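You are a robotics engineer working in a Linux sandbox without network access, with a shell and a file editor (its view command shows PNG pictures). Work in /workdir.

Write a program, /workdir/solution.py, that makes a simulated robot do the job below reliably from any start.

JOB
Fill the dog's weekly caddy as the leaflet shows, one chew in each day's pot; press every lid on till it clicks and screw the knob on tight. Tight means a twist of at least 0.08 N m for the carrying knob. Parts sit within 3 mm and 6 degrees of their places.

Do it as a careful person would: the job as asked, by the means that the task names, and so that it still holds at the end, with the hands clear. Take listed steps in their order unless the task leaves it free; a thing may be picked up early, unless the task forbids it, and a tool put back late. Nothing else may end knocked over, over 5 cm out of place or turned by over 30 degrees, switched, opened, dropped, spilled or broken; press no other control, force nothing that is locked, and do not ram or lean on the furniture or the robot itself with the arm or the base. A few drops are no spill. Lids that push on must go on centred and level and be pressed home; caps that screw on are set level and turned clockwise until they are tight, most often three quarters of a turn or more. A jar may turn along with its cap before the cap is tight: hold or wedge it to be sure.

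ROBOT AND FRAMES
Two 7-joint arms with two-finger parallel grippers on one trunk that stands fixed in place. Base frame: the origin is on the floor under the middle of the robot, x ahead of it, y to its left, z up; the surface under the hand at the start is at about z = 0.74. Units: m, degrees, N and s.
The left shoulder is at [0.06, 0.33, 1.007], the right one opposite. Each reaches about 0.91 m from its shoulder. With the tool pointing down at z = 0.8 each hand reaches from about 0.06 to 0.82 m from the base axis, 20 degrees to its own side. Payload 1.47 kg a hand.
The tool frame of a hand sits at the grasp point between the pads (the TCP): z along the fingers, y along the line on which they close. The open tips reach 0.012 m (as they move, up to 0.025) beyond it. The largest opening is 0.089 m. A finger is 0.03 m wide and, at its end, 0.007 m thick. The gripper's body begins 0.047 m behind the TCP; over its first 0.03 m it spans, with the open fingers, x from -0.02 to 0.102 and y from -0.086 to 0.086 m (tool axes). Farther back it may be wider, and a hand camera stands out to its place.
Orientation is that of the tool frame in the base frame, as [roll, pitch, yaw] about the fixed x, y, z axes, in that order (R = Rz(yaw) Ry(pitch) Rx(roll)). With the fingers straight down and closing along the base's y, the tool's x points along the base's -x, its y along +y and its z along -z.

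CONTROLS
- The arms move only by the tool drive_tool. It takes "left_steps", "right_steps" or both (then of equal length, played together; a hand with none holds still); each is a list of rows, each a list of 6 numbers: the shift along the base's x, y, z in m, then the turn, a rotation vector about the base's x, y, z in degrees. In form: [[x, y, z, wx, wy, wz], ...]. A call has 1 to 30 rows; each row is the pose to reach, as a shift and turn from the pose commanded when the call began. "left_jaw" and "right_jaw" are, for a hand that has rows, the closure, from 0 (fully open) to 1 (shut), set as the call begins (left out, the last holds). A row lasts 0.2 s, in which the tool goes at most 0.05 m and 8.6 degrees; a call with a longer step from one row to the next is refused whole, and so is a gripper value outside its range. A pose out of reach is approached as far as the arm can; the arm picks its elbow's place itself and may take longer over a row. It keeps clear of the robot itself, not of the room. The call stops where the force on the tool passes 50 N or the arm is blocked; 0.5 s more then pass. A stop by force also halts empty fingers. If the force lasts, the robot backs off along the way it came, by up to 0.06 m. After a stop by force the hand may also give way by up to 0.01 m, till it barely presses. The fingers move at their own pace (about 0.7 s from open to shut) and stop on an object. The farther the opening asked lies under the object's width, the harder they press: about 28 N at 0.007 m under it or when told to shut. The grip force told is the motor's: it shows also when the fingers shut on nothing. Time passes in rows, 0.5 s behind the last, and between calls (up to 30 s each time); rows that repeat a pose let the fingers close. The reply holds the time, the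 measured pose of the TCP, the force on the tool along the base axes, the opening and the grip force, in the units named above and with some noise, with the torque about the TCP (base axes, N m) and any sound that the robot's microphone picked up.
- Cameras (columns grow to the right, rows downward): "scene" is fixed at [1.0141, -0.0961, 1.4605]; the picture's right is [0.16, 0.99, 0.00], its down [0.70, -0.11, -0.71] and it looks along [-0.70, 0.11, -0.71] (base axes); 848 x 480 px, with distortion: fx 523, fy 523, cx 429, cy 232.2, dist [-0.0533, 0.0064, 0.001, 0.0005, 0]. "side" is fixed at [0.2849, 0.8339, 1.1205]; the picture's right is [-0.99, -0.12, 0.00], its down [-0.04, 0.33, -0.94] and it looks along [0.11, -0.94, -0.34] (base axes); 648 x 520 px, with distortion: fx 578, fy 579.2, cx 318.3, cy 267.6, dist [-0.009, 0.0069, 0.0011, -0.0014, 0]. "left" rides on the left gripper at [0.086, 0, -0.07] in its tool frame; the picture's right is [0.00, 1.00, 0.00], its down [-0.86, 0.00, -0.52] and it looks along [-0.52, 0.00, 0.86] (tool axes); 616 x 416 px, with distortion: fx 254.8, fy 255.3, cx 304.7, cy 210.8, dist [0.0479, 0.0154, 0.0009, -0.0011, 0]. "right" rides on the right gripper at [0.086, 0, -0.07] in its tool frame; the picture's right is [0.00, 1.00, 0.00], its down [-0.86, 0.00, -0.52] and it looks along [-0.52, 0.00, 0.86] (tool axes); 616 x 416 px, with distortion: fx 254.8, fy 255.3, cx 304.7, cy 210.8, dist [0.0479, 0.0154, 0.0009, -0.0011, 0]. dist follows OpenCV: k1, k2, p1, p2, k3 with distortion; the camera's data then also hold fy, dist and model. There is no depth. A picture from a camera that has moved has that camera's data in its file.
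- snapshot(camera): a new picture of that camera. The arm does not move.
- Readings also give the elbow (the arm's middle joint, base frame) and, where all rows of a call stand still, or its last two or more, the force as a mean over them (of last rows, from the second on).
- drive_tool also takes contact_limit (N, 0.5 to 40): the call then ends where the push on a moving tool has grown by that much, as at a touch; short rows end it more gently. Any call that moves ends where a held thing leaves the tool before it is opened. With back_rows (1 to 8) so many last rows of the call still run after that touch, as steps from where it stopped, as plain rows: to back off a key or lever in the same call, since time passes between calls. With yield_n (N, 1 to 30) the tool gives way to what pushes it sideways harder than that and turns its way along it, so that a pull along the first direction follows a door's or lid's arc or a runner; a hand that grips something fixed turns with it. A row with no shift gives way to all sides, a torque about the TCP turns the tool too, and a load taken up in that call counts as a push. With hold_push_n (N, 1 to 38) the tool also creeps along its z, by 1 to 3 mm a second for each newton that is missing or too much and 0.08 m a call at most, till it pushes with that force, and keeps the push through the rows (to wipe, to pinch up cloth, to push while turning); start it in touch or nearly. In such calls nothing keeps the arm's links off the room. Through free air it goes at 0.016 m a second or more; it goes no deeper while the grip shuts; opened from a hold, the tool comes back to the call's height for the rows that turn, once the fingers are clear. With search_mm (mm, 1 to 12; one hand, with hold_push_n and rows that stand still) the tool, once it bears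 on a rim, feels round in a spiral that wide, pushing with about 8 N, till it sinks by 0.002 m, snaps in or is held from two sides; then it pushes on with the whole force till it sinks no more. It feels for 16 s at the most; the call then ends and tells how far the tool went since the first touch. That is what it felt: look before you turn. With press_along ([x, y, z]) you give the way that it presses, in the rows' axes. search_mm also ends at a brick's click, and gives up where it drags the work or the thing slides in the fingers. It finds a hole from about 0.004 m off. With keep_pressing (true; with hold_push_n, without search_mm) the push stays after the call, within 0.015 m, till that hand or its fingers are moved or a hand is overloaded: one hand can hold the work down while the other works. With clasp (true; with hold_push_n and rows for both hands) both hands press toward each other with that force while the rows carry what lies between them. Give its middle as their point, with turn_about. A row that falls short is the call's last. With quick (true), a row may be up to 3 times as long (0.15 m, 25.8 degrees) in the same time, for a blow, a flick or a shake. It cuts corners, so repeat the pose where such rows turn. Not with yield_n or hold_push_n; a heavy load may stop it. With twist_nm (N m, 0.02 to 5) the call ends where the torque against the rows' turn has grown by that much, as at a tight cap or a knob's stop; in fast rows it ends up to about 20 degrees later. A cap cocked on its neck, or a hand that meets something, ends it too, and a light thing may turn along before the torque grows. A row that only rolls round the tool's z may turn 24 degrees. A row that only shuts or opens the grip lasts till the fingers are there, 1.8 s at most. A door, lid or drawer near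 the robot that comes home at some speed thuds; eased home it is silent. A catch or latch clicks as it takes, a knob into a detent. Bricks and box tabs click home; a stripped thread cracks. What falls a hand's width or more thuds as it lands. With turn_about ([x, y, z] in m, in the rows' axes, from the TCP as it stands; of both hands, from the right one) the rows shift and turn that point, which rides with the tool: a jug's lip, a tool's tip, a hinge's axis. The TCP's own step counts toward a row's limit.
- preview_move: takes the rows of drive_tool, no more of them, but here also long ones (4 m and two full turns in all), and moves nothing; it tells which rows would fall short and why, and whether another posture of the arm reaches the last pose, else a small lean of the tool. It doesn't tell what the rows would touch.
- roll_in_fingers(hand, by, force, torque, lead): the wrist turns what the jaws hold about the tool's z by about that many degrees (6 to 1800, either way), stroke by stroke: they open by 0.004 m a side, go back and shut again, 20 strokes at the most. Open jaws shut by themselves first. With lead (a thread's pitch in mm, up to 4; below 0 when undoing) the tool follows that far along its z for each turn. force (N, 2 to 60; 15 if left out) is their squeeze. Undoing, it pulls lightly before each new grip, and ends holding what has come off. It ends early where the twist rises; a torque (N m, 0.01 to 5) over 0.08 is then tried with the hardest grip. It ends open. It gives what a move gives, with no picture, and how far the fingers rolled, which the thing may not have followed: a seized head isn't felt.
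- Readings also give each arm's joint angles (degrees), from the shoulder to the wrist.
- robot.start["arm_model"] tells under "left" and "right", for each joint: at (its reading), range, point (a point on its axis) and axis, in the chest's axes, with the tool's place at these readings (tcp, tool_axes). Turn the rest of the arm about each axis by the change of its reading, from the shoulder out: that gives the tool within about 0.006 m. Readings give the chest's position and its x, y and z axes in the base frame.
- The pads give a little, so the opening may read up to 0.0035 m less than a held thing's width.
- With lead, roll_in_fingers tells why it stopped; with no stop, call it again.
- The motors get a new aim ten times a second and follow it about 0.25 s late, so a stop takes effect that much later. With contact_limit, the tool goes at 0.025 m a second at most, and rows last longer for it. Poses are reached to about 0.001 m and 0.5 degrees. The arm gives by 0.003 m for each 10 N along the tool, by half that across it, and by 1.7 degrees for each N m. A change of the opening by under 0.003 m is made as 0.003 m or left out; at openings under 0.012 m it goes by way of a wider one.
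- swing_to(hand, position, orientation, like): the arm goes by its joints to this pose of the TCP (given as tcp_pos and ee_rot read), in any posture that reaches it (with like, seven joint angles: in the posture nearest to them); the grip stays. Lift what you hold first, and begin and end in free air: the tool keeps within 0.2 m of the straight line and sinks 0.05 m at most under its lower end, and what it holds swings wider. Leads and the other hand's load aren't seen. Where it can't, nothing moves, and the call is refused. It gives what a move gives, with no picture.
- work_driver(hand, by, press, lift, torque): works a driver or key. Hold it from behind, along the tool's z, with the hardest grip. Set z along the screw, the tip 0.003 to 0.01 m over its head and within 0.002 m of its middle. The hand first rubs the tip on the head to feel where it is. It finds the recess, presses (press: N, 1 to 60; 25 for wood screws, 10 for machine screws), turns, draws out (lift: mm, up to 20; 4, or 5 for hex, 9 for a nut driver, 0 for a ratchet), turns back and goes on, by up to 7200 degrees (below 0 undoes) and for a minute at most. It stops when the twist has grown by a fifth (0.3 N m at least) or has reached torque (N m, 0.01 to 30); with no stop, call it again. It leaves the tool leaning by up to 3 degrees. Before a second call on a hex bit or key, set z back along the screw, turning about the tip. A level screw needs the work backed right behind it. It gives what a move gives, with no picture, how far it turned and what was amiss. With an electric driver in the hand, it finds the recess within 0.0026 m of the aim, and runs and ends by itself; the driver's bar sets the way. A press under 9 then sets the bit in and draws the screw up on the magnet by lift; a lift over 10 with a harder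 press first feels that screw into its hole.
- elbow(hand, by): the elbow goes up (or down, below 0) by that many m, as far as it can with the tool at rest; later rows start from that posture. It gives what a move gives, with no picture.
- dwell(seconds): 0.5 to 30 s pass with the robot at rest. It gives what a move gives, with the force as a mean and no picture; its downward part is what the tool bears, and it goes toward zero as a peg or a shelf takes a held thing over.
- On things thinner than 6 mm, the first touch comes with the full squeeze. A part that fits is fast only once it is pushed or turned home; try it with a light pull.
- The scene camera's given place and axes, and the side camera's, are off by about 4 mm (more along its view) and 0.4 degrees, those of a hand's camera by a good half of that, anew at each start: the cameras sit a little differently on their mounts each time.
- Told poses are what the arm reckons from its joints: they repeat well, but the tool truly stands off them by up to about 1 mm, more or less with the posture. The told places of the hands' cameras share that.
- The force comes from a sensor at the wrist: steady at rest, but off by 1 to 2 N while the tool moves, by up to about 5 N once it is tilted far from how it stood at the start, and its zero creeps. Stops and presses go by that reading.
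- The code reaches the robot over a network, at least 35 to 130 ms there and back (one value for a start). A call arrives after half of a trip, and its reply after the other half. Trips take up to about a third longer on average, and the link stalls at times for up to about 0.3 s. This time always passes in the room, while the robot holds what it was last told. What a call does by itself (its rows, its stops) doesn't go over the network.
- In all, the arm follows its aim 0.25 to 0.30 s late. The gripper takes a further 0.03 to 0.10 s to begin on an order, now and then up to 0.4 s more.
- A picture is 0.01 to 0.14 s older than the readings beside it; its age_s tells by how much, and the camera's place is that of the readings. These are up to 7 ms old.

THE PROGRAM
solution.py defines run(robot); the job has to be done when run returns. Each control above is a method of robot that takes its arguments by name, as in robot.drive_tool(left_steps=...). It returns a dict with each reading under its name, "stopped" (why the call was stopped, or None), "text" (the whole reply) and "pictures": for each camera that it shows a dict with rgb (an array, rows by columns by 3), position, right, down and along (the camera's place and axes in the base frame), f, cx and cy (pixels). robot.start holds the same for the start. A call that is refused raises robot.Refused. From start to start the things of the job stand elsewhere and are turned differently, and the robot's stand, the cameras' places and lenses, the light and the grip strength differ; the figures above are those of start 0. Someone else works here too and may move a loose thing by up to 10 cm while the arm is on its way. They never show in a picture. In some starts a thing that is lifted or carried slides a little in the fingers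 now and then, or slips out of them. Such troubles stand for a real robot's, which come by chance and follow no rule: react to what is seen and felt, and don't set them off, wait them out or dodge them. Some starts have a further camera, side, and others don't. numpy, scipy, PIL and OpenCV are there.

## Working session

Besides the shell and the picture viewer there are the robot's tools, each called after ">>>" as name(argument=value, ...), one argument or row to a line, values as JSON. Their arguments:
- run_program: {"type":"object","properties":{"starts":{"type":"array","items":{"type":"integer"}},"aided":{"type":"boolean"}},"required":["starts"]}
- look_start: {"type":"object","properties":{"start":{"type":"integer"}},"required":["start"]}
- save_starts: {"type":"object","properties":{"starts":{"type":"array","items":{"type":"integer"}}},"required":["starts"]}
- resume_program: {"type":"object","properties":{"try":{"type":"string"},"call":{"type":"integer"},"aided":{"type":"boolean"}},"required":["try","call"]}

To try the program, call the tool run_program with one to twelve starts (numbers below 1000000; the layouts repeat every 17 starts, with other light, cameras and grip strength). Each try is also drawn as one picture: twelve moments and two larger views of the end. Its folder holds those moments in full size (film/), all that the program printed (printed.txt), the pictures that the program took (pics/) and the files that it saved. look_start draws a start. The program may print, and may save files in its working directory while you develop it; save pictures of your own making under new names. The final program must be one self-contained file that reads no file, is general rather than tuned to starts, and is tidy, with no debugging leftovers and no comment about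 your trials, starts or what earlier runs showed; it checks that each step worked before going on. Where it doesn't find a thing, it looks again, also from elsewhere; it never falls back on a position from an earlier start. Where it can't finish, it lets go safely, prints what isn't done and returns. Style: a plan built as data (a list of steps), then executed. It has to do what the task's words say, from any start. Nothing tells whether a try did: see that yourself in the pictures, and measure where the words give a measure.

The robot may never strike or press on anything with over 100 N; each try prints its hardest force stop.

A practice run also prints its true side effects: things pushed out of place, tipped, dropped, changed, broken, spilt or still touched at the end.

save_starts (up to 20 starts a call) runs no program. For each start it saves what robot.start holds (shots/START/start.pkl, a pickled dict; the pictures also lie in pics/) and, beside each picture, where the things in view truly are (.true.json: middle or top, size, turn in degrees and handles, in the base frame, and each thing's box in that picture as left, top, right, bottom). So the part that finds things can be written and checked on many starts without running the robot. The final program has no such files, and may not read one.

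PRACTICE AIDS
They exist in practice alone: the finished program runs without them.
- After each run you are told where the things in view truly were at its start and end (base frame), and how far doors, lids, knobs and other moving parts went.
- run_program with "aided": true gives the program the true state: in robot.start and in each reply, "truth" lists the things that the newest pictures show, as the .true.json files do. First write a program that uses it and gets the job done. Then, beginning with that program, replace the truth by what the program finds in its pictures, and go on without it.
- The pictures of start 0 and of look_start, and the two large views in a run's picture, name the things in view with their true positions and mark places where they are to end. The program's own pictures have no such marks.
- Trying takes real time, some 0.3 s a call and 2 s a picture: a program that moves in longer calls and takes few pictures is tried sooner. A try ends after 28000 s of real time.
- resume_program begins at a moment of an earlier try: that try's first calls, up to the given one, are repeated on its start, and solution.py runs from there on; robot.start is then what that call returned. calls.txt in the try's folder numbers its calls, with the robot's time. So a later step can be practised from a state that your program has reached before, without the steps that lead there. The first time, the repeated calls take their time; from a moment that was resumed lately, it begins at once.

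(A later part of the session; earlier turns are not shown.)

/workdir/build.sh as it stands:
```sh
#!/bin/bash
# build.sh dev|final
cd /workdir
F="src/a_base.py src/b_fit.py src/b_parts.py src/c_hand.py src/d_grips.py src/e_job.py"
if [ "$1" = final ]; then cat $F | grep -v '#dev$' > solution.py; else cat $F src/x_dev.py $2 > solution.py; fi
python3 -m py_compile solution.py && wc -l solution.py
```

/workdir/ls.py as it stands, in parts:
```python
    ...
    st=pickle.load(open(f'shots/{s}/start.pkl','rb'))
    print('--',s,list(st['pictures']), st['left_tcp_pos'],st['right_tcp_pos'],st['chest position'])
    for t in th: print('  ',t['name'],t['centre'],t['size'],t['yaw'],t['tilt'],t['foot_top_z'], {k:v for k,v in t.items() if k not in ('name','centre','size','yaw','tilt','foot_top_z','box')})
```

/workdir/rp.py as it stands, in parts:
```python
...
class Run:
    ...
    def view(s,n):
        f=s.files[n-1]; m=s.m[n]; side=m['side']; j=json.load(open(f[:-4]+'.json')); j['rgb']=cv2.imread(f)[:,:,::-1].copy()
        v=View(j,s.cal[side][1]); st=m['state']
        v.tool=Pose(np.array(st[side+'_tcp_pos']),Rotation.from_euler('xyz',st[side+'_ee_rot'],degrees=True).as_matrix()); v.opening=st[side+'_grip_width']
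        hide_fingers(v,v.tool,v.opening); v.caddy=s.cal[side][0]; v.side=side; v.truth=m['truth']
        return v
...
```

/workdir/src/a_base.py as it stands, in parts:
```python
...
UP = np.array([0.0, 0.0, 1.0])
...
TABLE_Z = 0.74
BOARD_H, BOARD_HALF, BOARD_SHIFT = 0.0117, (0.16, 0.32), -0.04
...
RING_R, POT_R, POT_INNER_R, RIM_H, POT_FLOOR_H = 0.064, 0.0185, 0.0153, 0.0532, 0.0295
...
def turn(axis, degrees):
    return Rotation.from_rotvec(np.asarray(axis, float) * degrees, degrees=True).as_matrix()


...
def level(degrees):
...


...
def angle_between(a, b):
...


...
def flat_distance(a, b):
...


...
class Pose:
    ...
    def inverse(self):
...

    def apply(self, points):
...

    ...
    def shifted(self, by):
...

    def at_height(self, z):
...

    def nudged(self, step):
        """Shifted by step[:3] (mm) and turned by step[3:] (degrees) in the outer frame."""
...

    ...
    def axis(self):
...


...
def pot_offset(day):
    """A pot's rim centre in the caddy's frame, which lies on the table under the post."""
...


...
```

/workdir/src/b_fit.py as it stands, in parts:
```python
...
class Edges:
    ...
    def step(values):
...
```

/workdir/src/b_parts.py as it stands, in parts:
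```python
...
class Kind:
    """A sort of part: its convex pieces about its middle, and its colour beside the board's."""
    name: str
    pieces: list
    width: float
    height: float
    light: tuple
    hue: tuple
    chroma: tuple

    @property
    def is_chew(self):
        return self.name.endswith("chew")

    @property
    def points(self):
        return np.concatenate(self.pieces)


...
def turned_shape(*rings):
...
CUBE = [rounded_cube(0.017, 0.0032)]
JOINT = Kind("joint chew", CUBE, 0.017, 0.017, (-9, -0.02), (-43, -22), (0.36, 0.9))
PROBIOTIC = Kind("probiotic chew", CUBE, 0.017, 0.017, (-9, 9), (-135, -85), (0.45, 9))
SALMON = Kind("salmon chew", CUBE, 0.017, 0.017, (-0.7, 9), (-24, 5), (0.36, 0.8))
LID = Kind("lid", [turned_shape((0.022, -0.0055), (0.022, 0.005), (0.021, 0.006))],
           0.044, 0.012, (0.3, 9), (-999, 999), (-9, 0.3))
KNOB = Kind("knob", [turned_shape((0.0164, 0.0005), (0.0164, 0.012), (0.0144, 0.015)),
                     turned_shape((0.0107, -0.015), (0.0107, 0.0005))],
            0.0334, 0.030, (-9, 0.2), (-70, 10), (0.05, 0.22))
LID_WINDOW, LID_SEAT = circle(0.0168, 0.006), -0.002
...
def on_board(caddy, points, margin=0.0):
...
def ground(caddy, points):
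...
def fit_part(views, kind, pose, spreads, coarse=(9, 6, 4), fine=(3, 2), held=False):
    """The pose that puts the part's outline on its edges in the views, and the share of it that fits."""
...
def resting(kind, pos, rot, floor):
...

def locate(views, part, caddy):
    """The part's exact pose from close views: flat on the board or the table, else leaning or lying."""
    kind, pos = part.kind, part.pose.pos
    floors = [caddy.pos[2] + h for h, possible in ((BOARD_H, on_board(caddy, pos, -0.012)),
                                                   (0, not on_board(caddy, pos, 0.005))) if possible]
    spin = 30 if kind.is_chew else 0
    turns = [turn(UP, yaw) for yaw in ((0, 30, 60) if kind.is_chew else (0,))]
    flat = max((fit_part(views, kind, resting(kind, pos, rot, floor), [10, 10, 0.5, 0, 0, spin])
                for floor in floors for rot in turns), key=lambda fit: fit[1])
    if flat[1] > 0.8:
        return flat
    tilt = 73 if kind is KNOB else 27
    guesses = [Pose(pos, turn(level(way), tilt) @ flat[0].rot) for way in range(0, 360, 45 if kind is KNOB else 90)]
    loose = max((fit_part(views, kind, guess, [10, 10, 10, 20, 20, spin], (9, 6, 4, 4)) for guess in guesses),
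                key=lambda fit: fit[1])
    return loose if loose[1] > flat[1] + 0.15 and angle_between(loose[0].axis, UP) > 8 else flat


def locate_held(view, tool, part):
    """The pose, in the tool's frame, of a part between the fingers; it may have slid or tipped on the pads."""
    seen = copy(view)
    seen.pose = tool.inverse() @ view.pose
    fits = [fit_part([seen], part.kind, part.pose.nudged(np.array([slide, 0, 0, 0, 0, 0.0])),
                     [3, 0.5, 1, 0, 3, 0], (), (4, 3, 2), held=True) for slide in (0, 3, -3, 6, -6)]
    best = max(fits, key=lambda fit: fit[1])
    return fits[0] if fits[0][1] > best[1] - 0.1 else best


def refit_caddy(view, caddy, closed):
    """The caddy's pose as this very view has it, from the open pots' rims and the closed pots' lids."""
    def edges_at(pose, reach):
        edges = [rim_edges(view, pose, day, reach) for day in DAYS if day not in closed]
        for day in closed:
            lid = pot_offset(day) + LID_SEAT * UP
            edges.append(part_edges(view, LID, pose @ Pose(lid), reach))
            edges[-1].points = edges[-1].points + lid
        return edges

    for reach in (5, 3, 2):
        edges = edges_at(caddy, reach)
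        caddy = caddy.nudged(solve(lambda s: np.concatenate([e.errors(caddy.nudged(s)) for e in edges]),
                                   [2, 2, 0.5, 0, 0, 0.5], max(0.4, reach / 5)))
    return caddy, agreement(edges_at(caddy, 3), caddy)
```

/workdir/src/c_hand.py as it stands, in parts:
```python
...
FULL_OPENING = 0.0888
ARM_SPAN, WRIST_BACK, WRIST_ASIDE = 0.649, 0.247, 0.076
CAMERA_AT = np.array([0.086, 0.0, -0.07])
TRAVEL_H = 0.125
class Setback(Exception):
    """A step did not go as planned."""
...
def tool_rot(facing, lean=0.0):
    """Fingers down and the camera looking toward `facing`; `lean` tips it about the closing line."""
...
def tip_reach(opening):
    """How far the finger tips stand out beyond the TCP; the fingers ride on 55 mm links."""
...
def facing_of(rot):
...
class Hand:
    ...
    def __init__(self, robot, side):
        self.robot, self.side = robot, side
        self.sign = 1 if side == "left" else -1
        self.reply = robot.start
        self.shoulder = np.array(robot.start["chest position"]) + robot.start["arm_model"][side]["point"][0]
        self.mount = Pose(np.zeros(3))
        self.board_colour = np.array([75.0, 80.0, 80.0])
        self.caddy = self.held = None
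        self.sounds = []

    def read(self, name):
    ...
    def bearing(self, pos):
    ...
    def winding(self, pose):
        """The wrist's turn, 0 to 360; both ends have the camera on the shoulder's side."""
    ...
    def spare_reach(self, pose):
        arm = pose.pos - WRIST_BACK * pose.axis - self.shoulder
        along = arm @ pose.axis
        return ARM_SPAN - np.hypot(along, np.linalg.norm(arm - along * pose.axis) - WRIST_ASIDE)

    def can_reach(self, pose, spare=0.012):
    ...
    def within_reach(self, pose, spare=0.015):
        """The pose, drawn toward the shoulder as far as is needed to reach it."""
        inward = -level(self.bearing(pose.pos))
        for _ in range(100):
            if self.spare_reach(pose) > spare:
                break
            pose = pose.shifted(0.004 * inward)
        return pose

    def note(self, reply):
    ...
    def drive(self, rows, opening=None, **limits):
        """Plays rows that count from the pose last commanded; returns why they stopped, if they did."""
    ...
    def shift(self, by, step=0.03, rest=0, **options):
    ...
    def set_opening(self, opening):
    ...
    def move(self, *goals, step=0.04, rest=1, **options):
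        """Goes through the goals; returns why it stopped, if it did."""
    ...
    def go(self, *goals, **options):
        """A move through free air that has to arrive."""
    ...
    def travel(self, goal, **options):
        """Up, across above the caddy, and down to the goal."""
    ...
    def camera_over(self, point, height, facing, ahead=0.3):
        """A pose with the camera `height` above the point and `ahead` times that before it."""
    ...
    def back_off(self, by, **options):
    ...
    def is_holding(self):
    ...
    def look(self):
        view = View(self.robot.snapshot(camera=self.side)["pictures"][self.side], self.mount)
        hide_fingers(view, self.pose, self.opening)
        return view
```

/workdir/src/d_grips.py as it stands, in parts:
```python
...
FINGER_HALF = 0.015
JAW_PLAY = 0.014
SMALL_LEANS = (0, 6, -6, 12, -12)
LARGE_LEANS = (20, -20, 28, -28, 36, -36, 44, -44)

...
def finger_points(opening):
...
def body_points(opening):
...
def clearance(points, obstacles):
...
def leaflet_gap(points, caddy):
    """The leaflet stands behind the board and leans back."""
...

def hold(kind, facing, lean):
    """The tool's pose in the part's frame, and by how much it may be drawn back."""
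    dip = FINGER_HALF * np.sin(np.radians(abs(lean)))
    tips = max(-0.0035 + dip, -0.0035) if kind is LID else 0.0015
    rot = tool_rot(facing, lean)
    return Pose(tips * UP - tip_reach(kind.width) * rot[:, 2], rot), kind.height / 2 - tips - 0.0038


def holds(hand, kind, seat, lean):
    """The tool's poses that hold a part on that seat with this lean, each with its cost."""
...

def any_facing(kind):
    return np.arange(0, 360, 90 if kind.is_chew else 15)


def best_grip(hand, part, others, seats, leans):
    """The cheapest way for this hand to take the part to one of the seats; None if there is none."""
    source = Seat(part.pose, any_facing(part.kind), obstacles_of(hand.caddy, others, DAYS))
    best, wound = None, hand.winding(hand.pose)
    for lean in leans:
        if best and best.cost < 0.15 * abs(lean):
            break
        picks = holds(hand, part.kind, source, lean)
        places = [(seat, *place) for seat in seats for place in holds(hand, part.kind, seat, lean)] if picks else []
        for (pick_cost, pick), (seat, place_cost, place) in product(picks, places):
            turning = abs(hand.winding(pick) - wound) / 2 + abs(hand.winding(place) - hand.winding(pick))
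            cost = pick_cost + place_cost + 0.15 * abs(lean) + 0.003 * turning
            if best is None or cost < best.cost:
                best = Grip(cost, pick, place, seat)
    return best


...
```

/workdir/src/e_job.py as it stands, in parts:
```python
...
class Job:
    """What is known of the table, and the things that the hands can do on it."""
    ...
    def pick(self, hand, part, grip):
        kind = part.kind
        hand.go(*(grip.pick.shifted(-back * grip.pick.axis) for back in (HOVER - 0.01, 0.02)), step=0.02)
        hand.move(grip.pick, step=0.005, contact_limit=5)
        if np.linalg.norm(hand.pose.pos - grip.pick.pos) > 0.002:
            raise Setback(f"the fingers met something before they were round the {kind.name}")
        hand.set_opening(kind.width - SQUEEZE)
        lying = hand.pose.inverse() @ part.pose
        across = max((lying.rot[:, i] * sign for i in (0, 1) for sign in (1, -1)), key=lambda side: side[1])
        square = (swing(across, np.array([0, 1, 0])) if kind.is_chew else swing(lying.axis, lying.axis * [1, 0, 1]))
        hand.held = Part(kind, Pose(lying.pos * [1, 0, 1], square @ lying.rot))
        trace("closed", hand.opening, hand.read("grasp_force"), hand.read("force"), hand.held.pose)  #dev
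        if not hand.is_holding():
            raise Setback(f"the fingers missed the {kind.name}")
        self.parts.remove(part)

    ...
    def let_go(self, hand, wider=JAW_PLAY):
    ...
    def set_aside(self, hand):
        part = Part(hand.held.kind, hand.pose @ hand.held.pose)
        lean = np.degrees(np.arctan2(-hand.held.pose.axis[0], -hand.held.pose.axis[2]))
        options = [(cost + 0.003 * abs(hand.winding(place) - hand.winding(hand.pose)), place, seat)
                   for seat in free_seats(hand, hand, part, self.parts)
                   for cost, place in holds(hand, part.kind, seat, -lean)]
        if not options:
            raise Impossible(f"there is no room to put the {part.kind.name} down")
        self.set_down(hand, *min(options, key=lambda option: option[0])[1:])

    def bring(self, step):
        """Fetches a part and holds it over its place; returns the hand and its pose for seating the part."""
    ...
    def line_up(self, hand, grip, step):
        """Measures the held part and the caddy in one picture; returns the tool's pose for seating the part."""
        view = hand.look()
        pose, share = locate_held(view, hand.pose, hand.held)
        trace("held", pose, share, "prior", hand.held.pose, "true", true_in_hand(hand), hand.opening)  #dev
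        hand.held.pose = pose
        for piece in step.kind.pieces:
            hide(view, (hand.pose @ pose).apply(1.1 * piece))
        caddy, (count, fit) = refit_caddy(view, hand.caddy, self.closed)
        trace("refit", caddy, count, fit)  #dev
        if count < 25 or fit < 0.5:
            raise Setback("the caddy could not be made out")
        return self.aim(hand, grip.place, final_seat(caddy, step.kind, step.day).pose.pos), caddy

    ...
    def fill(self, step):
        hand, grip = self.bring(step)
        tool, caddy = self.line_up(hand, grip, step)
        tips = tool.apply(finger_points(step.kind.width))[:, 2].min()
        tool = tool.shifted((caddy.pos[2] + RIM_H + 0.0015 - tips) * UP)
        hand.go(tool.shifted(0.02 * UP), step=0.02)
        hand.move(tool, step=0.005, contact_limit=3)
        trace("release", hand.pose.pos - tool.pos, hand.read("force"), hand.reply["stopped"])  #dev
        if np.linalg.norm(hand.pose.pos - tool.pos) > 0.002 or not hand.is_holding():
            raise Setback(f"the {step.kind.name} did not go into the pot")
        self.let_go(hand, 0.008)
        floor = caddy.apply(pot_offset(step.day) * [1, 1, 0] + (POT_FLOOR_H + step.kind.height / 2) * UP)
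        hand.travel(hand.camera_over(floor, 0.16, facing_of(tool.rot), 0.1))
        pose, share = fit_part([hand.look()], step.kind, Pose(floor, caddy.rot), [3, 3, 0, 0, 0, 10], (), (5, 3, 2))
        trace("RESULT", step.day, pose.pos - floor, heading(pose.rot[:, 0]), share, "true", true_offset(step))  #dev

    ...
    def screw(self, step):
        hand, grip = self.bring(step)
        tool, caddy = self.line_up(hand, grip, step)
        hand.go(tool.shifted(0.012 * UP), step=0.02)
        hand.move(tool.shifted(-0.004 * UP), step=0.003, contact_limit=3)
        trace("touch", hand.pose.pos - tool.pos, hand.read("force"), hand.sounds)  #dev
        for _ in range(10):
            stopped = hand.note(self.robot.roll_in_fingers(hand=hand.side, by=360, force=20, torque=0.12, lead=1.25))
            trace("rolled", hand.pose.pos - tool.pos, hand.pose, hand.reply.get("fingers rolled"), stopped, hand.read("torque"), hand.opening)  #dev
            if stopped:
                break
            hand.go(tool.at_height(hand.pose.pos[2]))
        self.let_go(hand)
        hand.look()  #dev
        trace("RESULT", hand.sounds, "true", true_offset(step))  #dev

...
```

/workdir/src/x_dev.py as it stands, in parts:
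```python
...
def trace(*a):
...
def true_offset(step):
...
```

```bash
cd /workdir && python3 - <<'EOF'
def sub(f,*pairs):
    s=open(f).read()
    for a,b in pairs:
        assert a in s,(f,a)
        s=s.replace(a,b)
    open(f,'w').write(s)
open('ed.py','w').write('''def sub(f,*pairs):
    s=open(f).read()
    for a,b in pairs:
        assert s.count(a)==1,(f,s.count(a),a)
        s=s.replace(a,b)
    open(f,'w').write(s)
def between(f,a,b,new):
    s=open(f).read(); i=s.index(a); j=s.index(b,i) if b else len(s); open(f,'w').write(s[:i]+new+s[j:])
''')
from ed import between
sub('src/b_parts.py',('''turned_shape((0.0164, 0.0005), (0.0164, 0.012), (0.0144, 0.015)),
                     turned_shape((0.0107, -0.015), (0.0107, 0.0005))]''','''turned_shape((0.0153, 0.0003), (0.0164, 0.0014), (0.0164, 0.0121), (0.0135, 0.015)),
                     turned_shape((0.0109, -0.015), (0.0117, -0.0142), (0.0117, 0.0003))]'''))
between('src/b_parts.py','def locate(views','def refit_caddy','''def locate(views, part, caddy):
    """The part's exact pose from close views: flat on the board or the table, else leaning or lying."""
    kind, pos = part.kind, part.pose.pos
    floors = [caddy.pos[2] + h for h, possible in ((BOARD_H, on_board(caddy, pos, -0.012)),
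                                                   (0, not on_board(caddy, pos, 0.005))) if possible]
    spin = 30 if kind.is_chew else 0
    fits = []
    for floor, yaw in product(floors, (0, 30, 60) if kind.is_chew else (0,)):
        pose, share = fit_part(views, kind, resting(kind, pos, turn(UP, yaw), floor), [10, 10, 0.3, 0, 0, spin])
        fits.append((resting(kind, pose.pos, pose.rot, floor), share))
    flat = max(fits, key=lambda fit: fit[1])
    if flat[1] > (0.6 if kind.is_chew else 0.9):
        return flat
    tilt = 73 if kind is KNOB else 27
    guesses = [Pose(pos, turn(level(way), tilt) @ flat[0].rot) for way in range(0, 360, 45 if kind is KNOB else 90)]
    loose = max((fit_part(views, kind, guess, [10, 10, 10, 20, 20, spin], (9, 6, 4, 4)) for guess in guesses),
                key=lambda fit: fit[1])
    return loose if loose[1] > flat[1] + 0.1 and angle_between(loose[0].axis, UP) > 8 else flat


def locate_held(view, tool, part):
    """The pose, in the tool's frame, of a part between the fingers; it may have slid or tipped on the pads."""
    seen = copy(view)
    seen.pose = tool.inverse() @ view.pose
    spreads = [3, 0.5, 0, 0, 0 if part.kind.is_chew else 3, 0]
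    fits = [fit_part([seen], part.kind, part.pose.nudged(np.array([slide, 0, 0, 0, 0, 0.0])), spreads, (),
                     (2, 2) if part.kind.is_chew else (4, 3, 2), held=True)
            for slide in (0, 1.5, -1.5, 3, -3, 4.5, -4.5, 6, -6)]
    best = max(fits, key=lambda fit: fit[1])
    return fits[0] if fits[0][1] > best[1] - 0.15 else best


''')
sub('src/c_hand.py',('ARM_SPAN, WRIST_BACK, WRIST_ASIDE = 0.649, 0.247, 0.076','ARM_SPAN, ARM_FOLD, WRIST_BACK, WRIST_ASIDE = 0.649, 0.145, 0.247, 0.076'),
('''        return ARM_SPAN - np.hypot(along, np.linalg.norm(arm - along * pose.axis) - WRIST_ASIDE)
''','''        span = np.hypot(along, np.linalg.norm(arm - along * pose.axis) - WRIST_ASIDE)
        return min(ARM_SPAN - span, span - ARM_FOLD)
'''),
('''        """The pose, drawn toward the shoulder as far as is needed to reach it."""
        inward = -level(self.bearing(pose.pos))
''','''        """The pose, drawn toward the shoulder or away from it as far as is needed to reach it."""
        inward = level(self.bearing(pose.pos)) * np.sign(0.45 - flat_distance(pose.pos, self.shoulder))
'''))
between('src/d_grips.py','def hold(kind','def any_facing','''def holds(hand, kind, seat, lean, picking=False):
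    """The tool's poses that hold a part on that seat with this lean, each with its cost."""
    found, opening = [], kind.width + JAW_PLAY
    fingers, body = np.r_[finger_points(opening), finger_points(kind.width)], body_points(opening)
    for facing in seat.facings:
        rot = tool_rot(facing, lean)
        tool = seat.pose @ Pose((kind.height / 2 - kind.bite) * UP - tip_reach(kind.width) * rot[:, 2], rot)
        tilt = angle_between(tool.axis, -UP)
        if tilt > 50:
            continue
        points = tool.apply(fingers)
        floor = hand.caddy.pos[2] + BOARD_H * on_board(hand.caddy, points, -0.004) + 0.001
        back = max(0.0, (floor - points[:, 2]).max() / -tool.axis[2])
        tool = tool.shifted(-back * tool.axis)
        if back > (kind.bite - LEAST_BITE if picking else 0.007):
            continue
        if not (hand.can_reach(tool) and hand.can_reach(tool.at_height(TABLE_Z + TRAVEL_H), 0.004)):
            continue
        housing = tool.apply(body)
        gap = min(clearance(tool.apply(fingers), seat.obstacles), clearance(housing, seat.obstacles) - 0.005,
                  (housing[:, 2] - ground(hand.caddy, housing)).min() - 0.008, leaflet_gap(housing, hand.caddy) + 0.005)
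        if gap > 0.001:
            cost = (400 * max(0, 0.012 - gap) + 500 * back + 60 * max(0, 0.03 - hand.spare_reach(tool))
                    + 0.02 * max(0, abs(hand.winding(tool) - 180) - 110 + tilt) + 0.02 * tilt)
            found.append((cost, tool))
    return found


''')
sub('src/d_grips.py',('picks = holds(hand, part.kind, source, lean)','picks = holds(hand, part.kind, source, lean, picking=True)'),('JAW_PLAY = 0.014\n','JAW_PLAY = 0.014\nLEAST_BITE = 0.0038\n'))
sub('src/b_parts.py',('    height: float\n','    height: float\n    bite: float\n'),
 ('CUBE, 0.017, 0.017, (-9, -0.02)','CUBE, 0.017, 0.017, 0.007, (-9, -0.02)'),('CUBE, 0.017, 0.017, (-9, 9)','CUBE, 0.017, 0.017, 0.007, (-9, 9)'),('CUBE, 0.017, 0.017, (-0.7','CUBE, 0.017, 0.017, 0.007, (-0.7'),
 ('0.044, 0.012, (0.3','0.044, 0.012, 0.0095, (0.3'),('0.0334, 0.030, (-9','0.0334, 0.030, 0.0135, (-9'))
sub('src/e_job.py',('''        lean = np.degrees(np.arctan2(-hand.held.pose.axis[0], -hand.held.pose.axis[2]))''','''        lean = np.degrees(np.arctan2(hand.held.pose.axis[0], -hand.held.pose.axis[2]))'''),('seat, -lean)]','seat, lean)]'),
('''        hand.held.pose = pose
''','''        if angle_between(pose.axis, hand.held.pose.axis) < 2.5:
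            pose.rot = hand.held.pose.rot
        hand.held.pose = pose
'''))
EOF
cat > src/x_exp1.py <<'EOF'

_n = [0]
def _seed(job): return int(abs(job.robot.start["left_tcp_pos"][0]) * 1e4) + int(job.robot.start["pictures"]["scene"]["position"][0] * 1e4)
def _fill(self, step):
    global SQUEEZE
    _n[0] += 1; var = "ABCDE"[(_seed(self) + _n[0]) % 5]
    bite, SQUEEZE, gap, wider = dict(A=(0.007, 0.007, 0.0015, 0.008), B=(0.0048, 0.007, 0.0007, 0.008), C=(0.0048, 0.007, 0.0007, 0.002),
                                     D=(0.0048, 0.003, 0.0007, 0.014), E=(0.007, 0.003, 0.0007, 0.002))[var]
    step.kind.bite = bite
    hand, grip = self.bring(step)
    tool, caddy = self.line_up(hand, grip, step)
    tips = tool.apply(finger_points(step.kind.width))[:, 2].min()
    tool = tool.shifted((caddy.pos[2] + RIM_H + gap - tips) * UP)
    hand.go(tool.shifted(0.02 * UP), step=0.02)
    hand.move(tool, step=0.005, contact_limit=6, rest=2)
    hand.look()
    trace("release", var, hand.pose.pos - tool.pos, hand.read("force"), bool(hand.reply["stopped"]), true_offset(step))
    if np.linalg.norm(hand.pose.pos - tool.pos) > 0.003 or not hand.is_holding():
        raise Setback(f"the {step.kind.name} did not go into the pot")
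    if var == "C":
        hand.set_opening(step.kind.width - 0.002); trace("loose", hand.opening, hand.read("grasp_force"))
    self.let_go(hand, wider)
    floor = caddy.apply(pot_offset(step.day) * [1, 1, 0] + (POT_FLOOR_H + step.kind.height / 2) * UP)
    hand.travel(hand.camera_over(floor, 0.16, facing_of(tool.rot), 0.1))
    hand.look()
    trace("RESULT", var, step.day, "lean", angle_between(tool.axis, -UP), "true", true_offset(step))
    SQUEEZE = 0.007
def _close(self, step):
    _n[0] += 1; var = "PQR"[(_seed(self) + _n[0]) % 3]
    hand, grip = self.bring(step)
    tool, caddy = self.line_up(hand, grip, step)
    hand.go(tool.shifted(0.014 * UP), step=0.02)
    hand.sounds.clear()
    hand.move(tool.shifted(-0.004 * UP), step=0.004, contact_limit=5)
    st = lambda tag: trace(tag, var, hand.pose.pos - tool.pos, hand.read("force"), hand.read("torque"), hand.sounds, hand.reply["stopped"])
    st("touch")
    if hand.pose.pos[2] - tool.pos[2] > 0.0035:
        hand.drive([np.zeros(6)] * 3, hold_push_n=12, search_mm=3); st("search"); trace(hand.reply["text"][:600].replace("\n", " | "))
    if not hand.sounds:
        if var == "P": hand.shift(-0.03 * UP, 0.002, contact_limit=30)
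        elif var == "Q": hand.drive([np.zeros(6)] * 10, hold_push_n=30)
        else: hand.drive([np.zeros(6)] * 10, hold_push_n=30, yield_n=2)
        st("press")
    if hand.read("force")[2] > 4:
        hand.drive([np.zeros(6)] * 4, hold_push_n=1); st("eased")
    self.let_go(hand, 0.008)
    self.closed.append(step.day)
    hand.travel(hand.camera_over(grip.seat.pose.pos, 0.15, facing_of(tool.rot), 0.1))
    hand.look()
    trace("RESULT", var, step.day, hand.sounds, "true", true_offset(step))
def _screw(self, step):
    hand, grip = self.bring(step)
    tool, caddy = self.line_up(hand, grip, step)
    hand.sounds.clear()
    hand.go(tool.shifted(0.012 * UP), step=0.02)
    hand.move(tool.shifted(-0.004 * UP), step=0.003, contact_limit=5)
    st = lambda tag: trace(tag, hand.pose.pos - tool.pos, hand.pose, hand.read("force"), hand.read("torque"), hand.opening, hand.sounds, hand.reply["stopped"])
    st("touch")
    centre = Pose(np.r_[caddy.pos[:2], hand.pose.pos[2]], tool_rot(hand.inward(caddy.pos, 180)))
    hand.set_opening(0.048); hand.held = None
    hand.go(centre)
    for _ in range(9):
        stopped = hand.note(self.robot.roll_in_fingers(hand=hand.side, by=360, force=20, torque=0.06, lead=1.25))
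        st("rolled"); trace(hand.reply.get("fingers rolled"), hand.reply.get("strokes"))
        hand.go(centre.at_height(hand.pose.pos[2]))
        if stopped: break
    hand.look(); trace("RESULT knob", true_offset(step))
    push = (0, 8, 15)[_seed(self) % 3]
    for limit in (0.1, 0.15, 0.22, 0.32, 0.5):
        hand.go(Pose(hand.pose.pos, tool_rot(hand.bearing(caddy.pos) + 240)))
        hand.set_opening(0.0); hand.drive([np.zeros(6)] * 3); st("gripped")
        hand.drive([[0, 0, 0, 0, 0, -1.5 * (i + 1)] for i in range(28)], twist_nm=limit, **(dict(hold_push_n=push) if push else {})); st(f"twist {limit} push {push}")
        hand.drive([np.zeros(6)] * 3); st("after")
        hand.set_opening(0.048); hand.go(centre.at_height(hand.pose.pos[2]))
        hand.look(); trace("RESULT knob", true_offset(step))
    hand.back_off(0.05)
Job.fill, Job.close, Job.screw = _fill, _close, _screw
EOF
./build.sh dev src/x_exp1.py; python3 t5.py | cut -c1-150
```

```text
1336 solution.py
0 0.108 r0.2 l0.3 l3.3 l0.2 l0.2 l0.2 r1.3 r0.6 r0.6 r0.7 r0.5 r0.9 r1.3 l1.4 l0.1 3.6
1 0.087 r0.2 l0.2 l0.3 l0.2 l0.2 l0.2 l0.3 r0.6 r0.6 r0.7 r0.8 r1.0 l1.2 r1.5 l0.1 3.5
2 0.152 l0.2 l0.2 l0.2 l0.3 l0.3 r0.2 l0.3 r0.6 l0.5 r0.7 r0.5 r0.6 r2.3 l1.4 lR7.2/28 3.8
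3 0.129 r0.1 l0.2 r0.3 l0.2 l3.0/6 l0.2 l0.2 r0.6 l0.5 r0.7 r0.5 r0.6 r1.7 r1.3 r0.1 3.3
4 0.12 r0.2 l0.2 l0.2 l0.2 l0.2 l0.2 l0.2 r0.6 r0.6 r0.7 r1.4 r0.6 r1.3 r2.7/6 l0.1 4.0
5 0.132 r0.2 l0.2 l0.3 l0.2 l0.2 l0.2 l0.3 r0.5 r0.6 r0.7 r0.9 r1.5 r1.4 l1.4 r0.1 3.4
6 0.14 r0.2 l1.5/6 l2.7/6 l0.2 l3.0/12 l0.2 r0.2 r0.5 r0.6 r1.5 l1.9/6 r1.1 r0.6 r1.3 l0.1 3.7
7 0.136 r0.1 r0.2 r0.2 l0.2 r1.4/6 l0.2 r0.3 r0.5 l0.5 r0.7 r0.5 r0.6 r1.1 r1.2 r0.1 3.6
8 0.148 r0.2 r0.3 r0.3 l0.2 l2.6/12 l0.2 l0.2 r0.5 l0.5 r0.7 r0.5 r0.6 r1.7 r1.5 r0.1 2.9
9 0.133 l0.3 l0.3 l0.4 r0.2 l0.3 l0.2 l0.3 r0.6 l0.5 r0.7 r0.5 r0.6 r1.1 l1.4 l0.1 4.2
10 0.141 l0.2 l0.2 l1.4 l0.2 l0.2 l0.1 l0.2 r0.6 r0.6 l0.7 l0.6 r1.3 r0.8 r0.8 r0.1 4.1
11 0.136 l0.3 l0.3 r1.2 l0.2 l0.2 l0.2 l0.2 r0.6 l0.5 r0.7 r0.5 l0.6 r1.1 l1.4 r0.1 3.9
12 0.143 r0.2 l0.3 l0.4 l0.2 l0.3 l0.2 l1.1 r0.6 r0.6 l0.7 r1.4 r0.6 r1.3 r1.0 r0.1 2.9
13 0.155 l0.2 r0.7 r0.1 r0.3 r1.0 l0.2 l1.0 r0.5 r0.6 r0.7 r0.5 r0.6 r2.0/6 r2.8/6 l0.8 3.7
14 0.127 l0.2 l0.3 l2.3/6 l0.2 l2.9/6 l0.2 l0.2 r0.6 r0.6 r0.7 r1.4 r0.6 r0.8 r0.5 r0.1 2.6
15 0.139 l0.2 l0.2 r0.2 l0.2 r0.2 l0.2 l0.3 r0.5 r0.6 r1.2 r1.1 r1.3 r2.2 l1.4 r0.1 4.2
16 0.136 r0.2 l0.2 l3.2 l0.2 l0.2 l0.2 l0.3 r0.6 r0.6 r0.7 r1.4 r0.8 r1.4 r2.7/6 l0.1 3.1
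{0.767, 0.756, 0.755}
```

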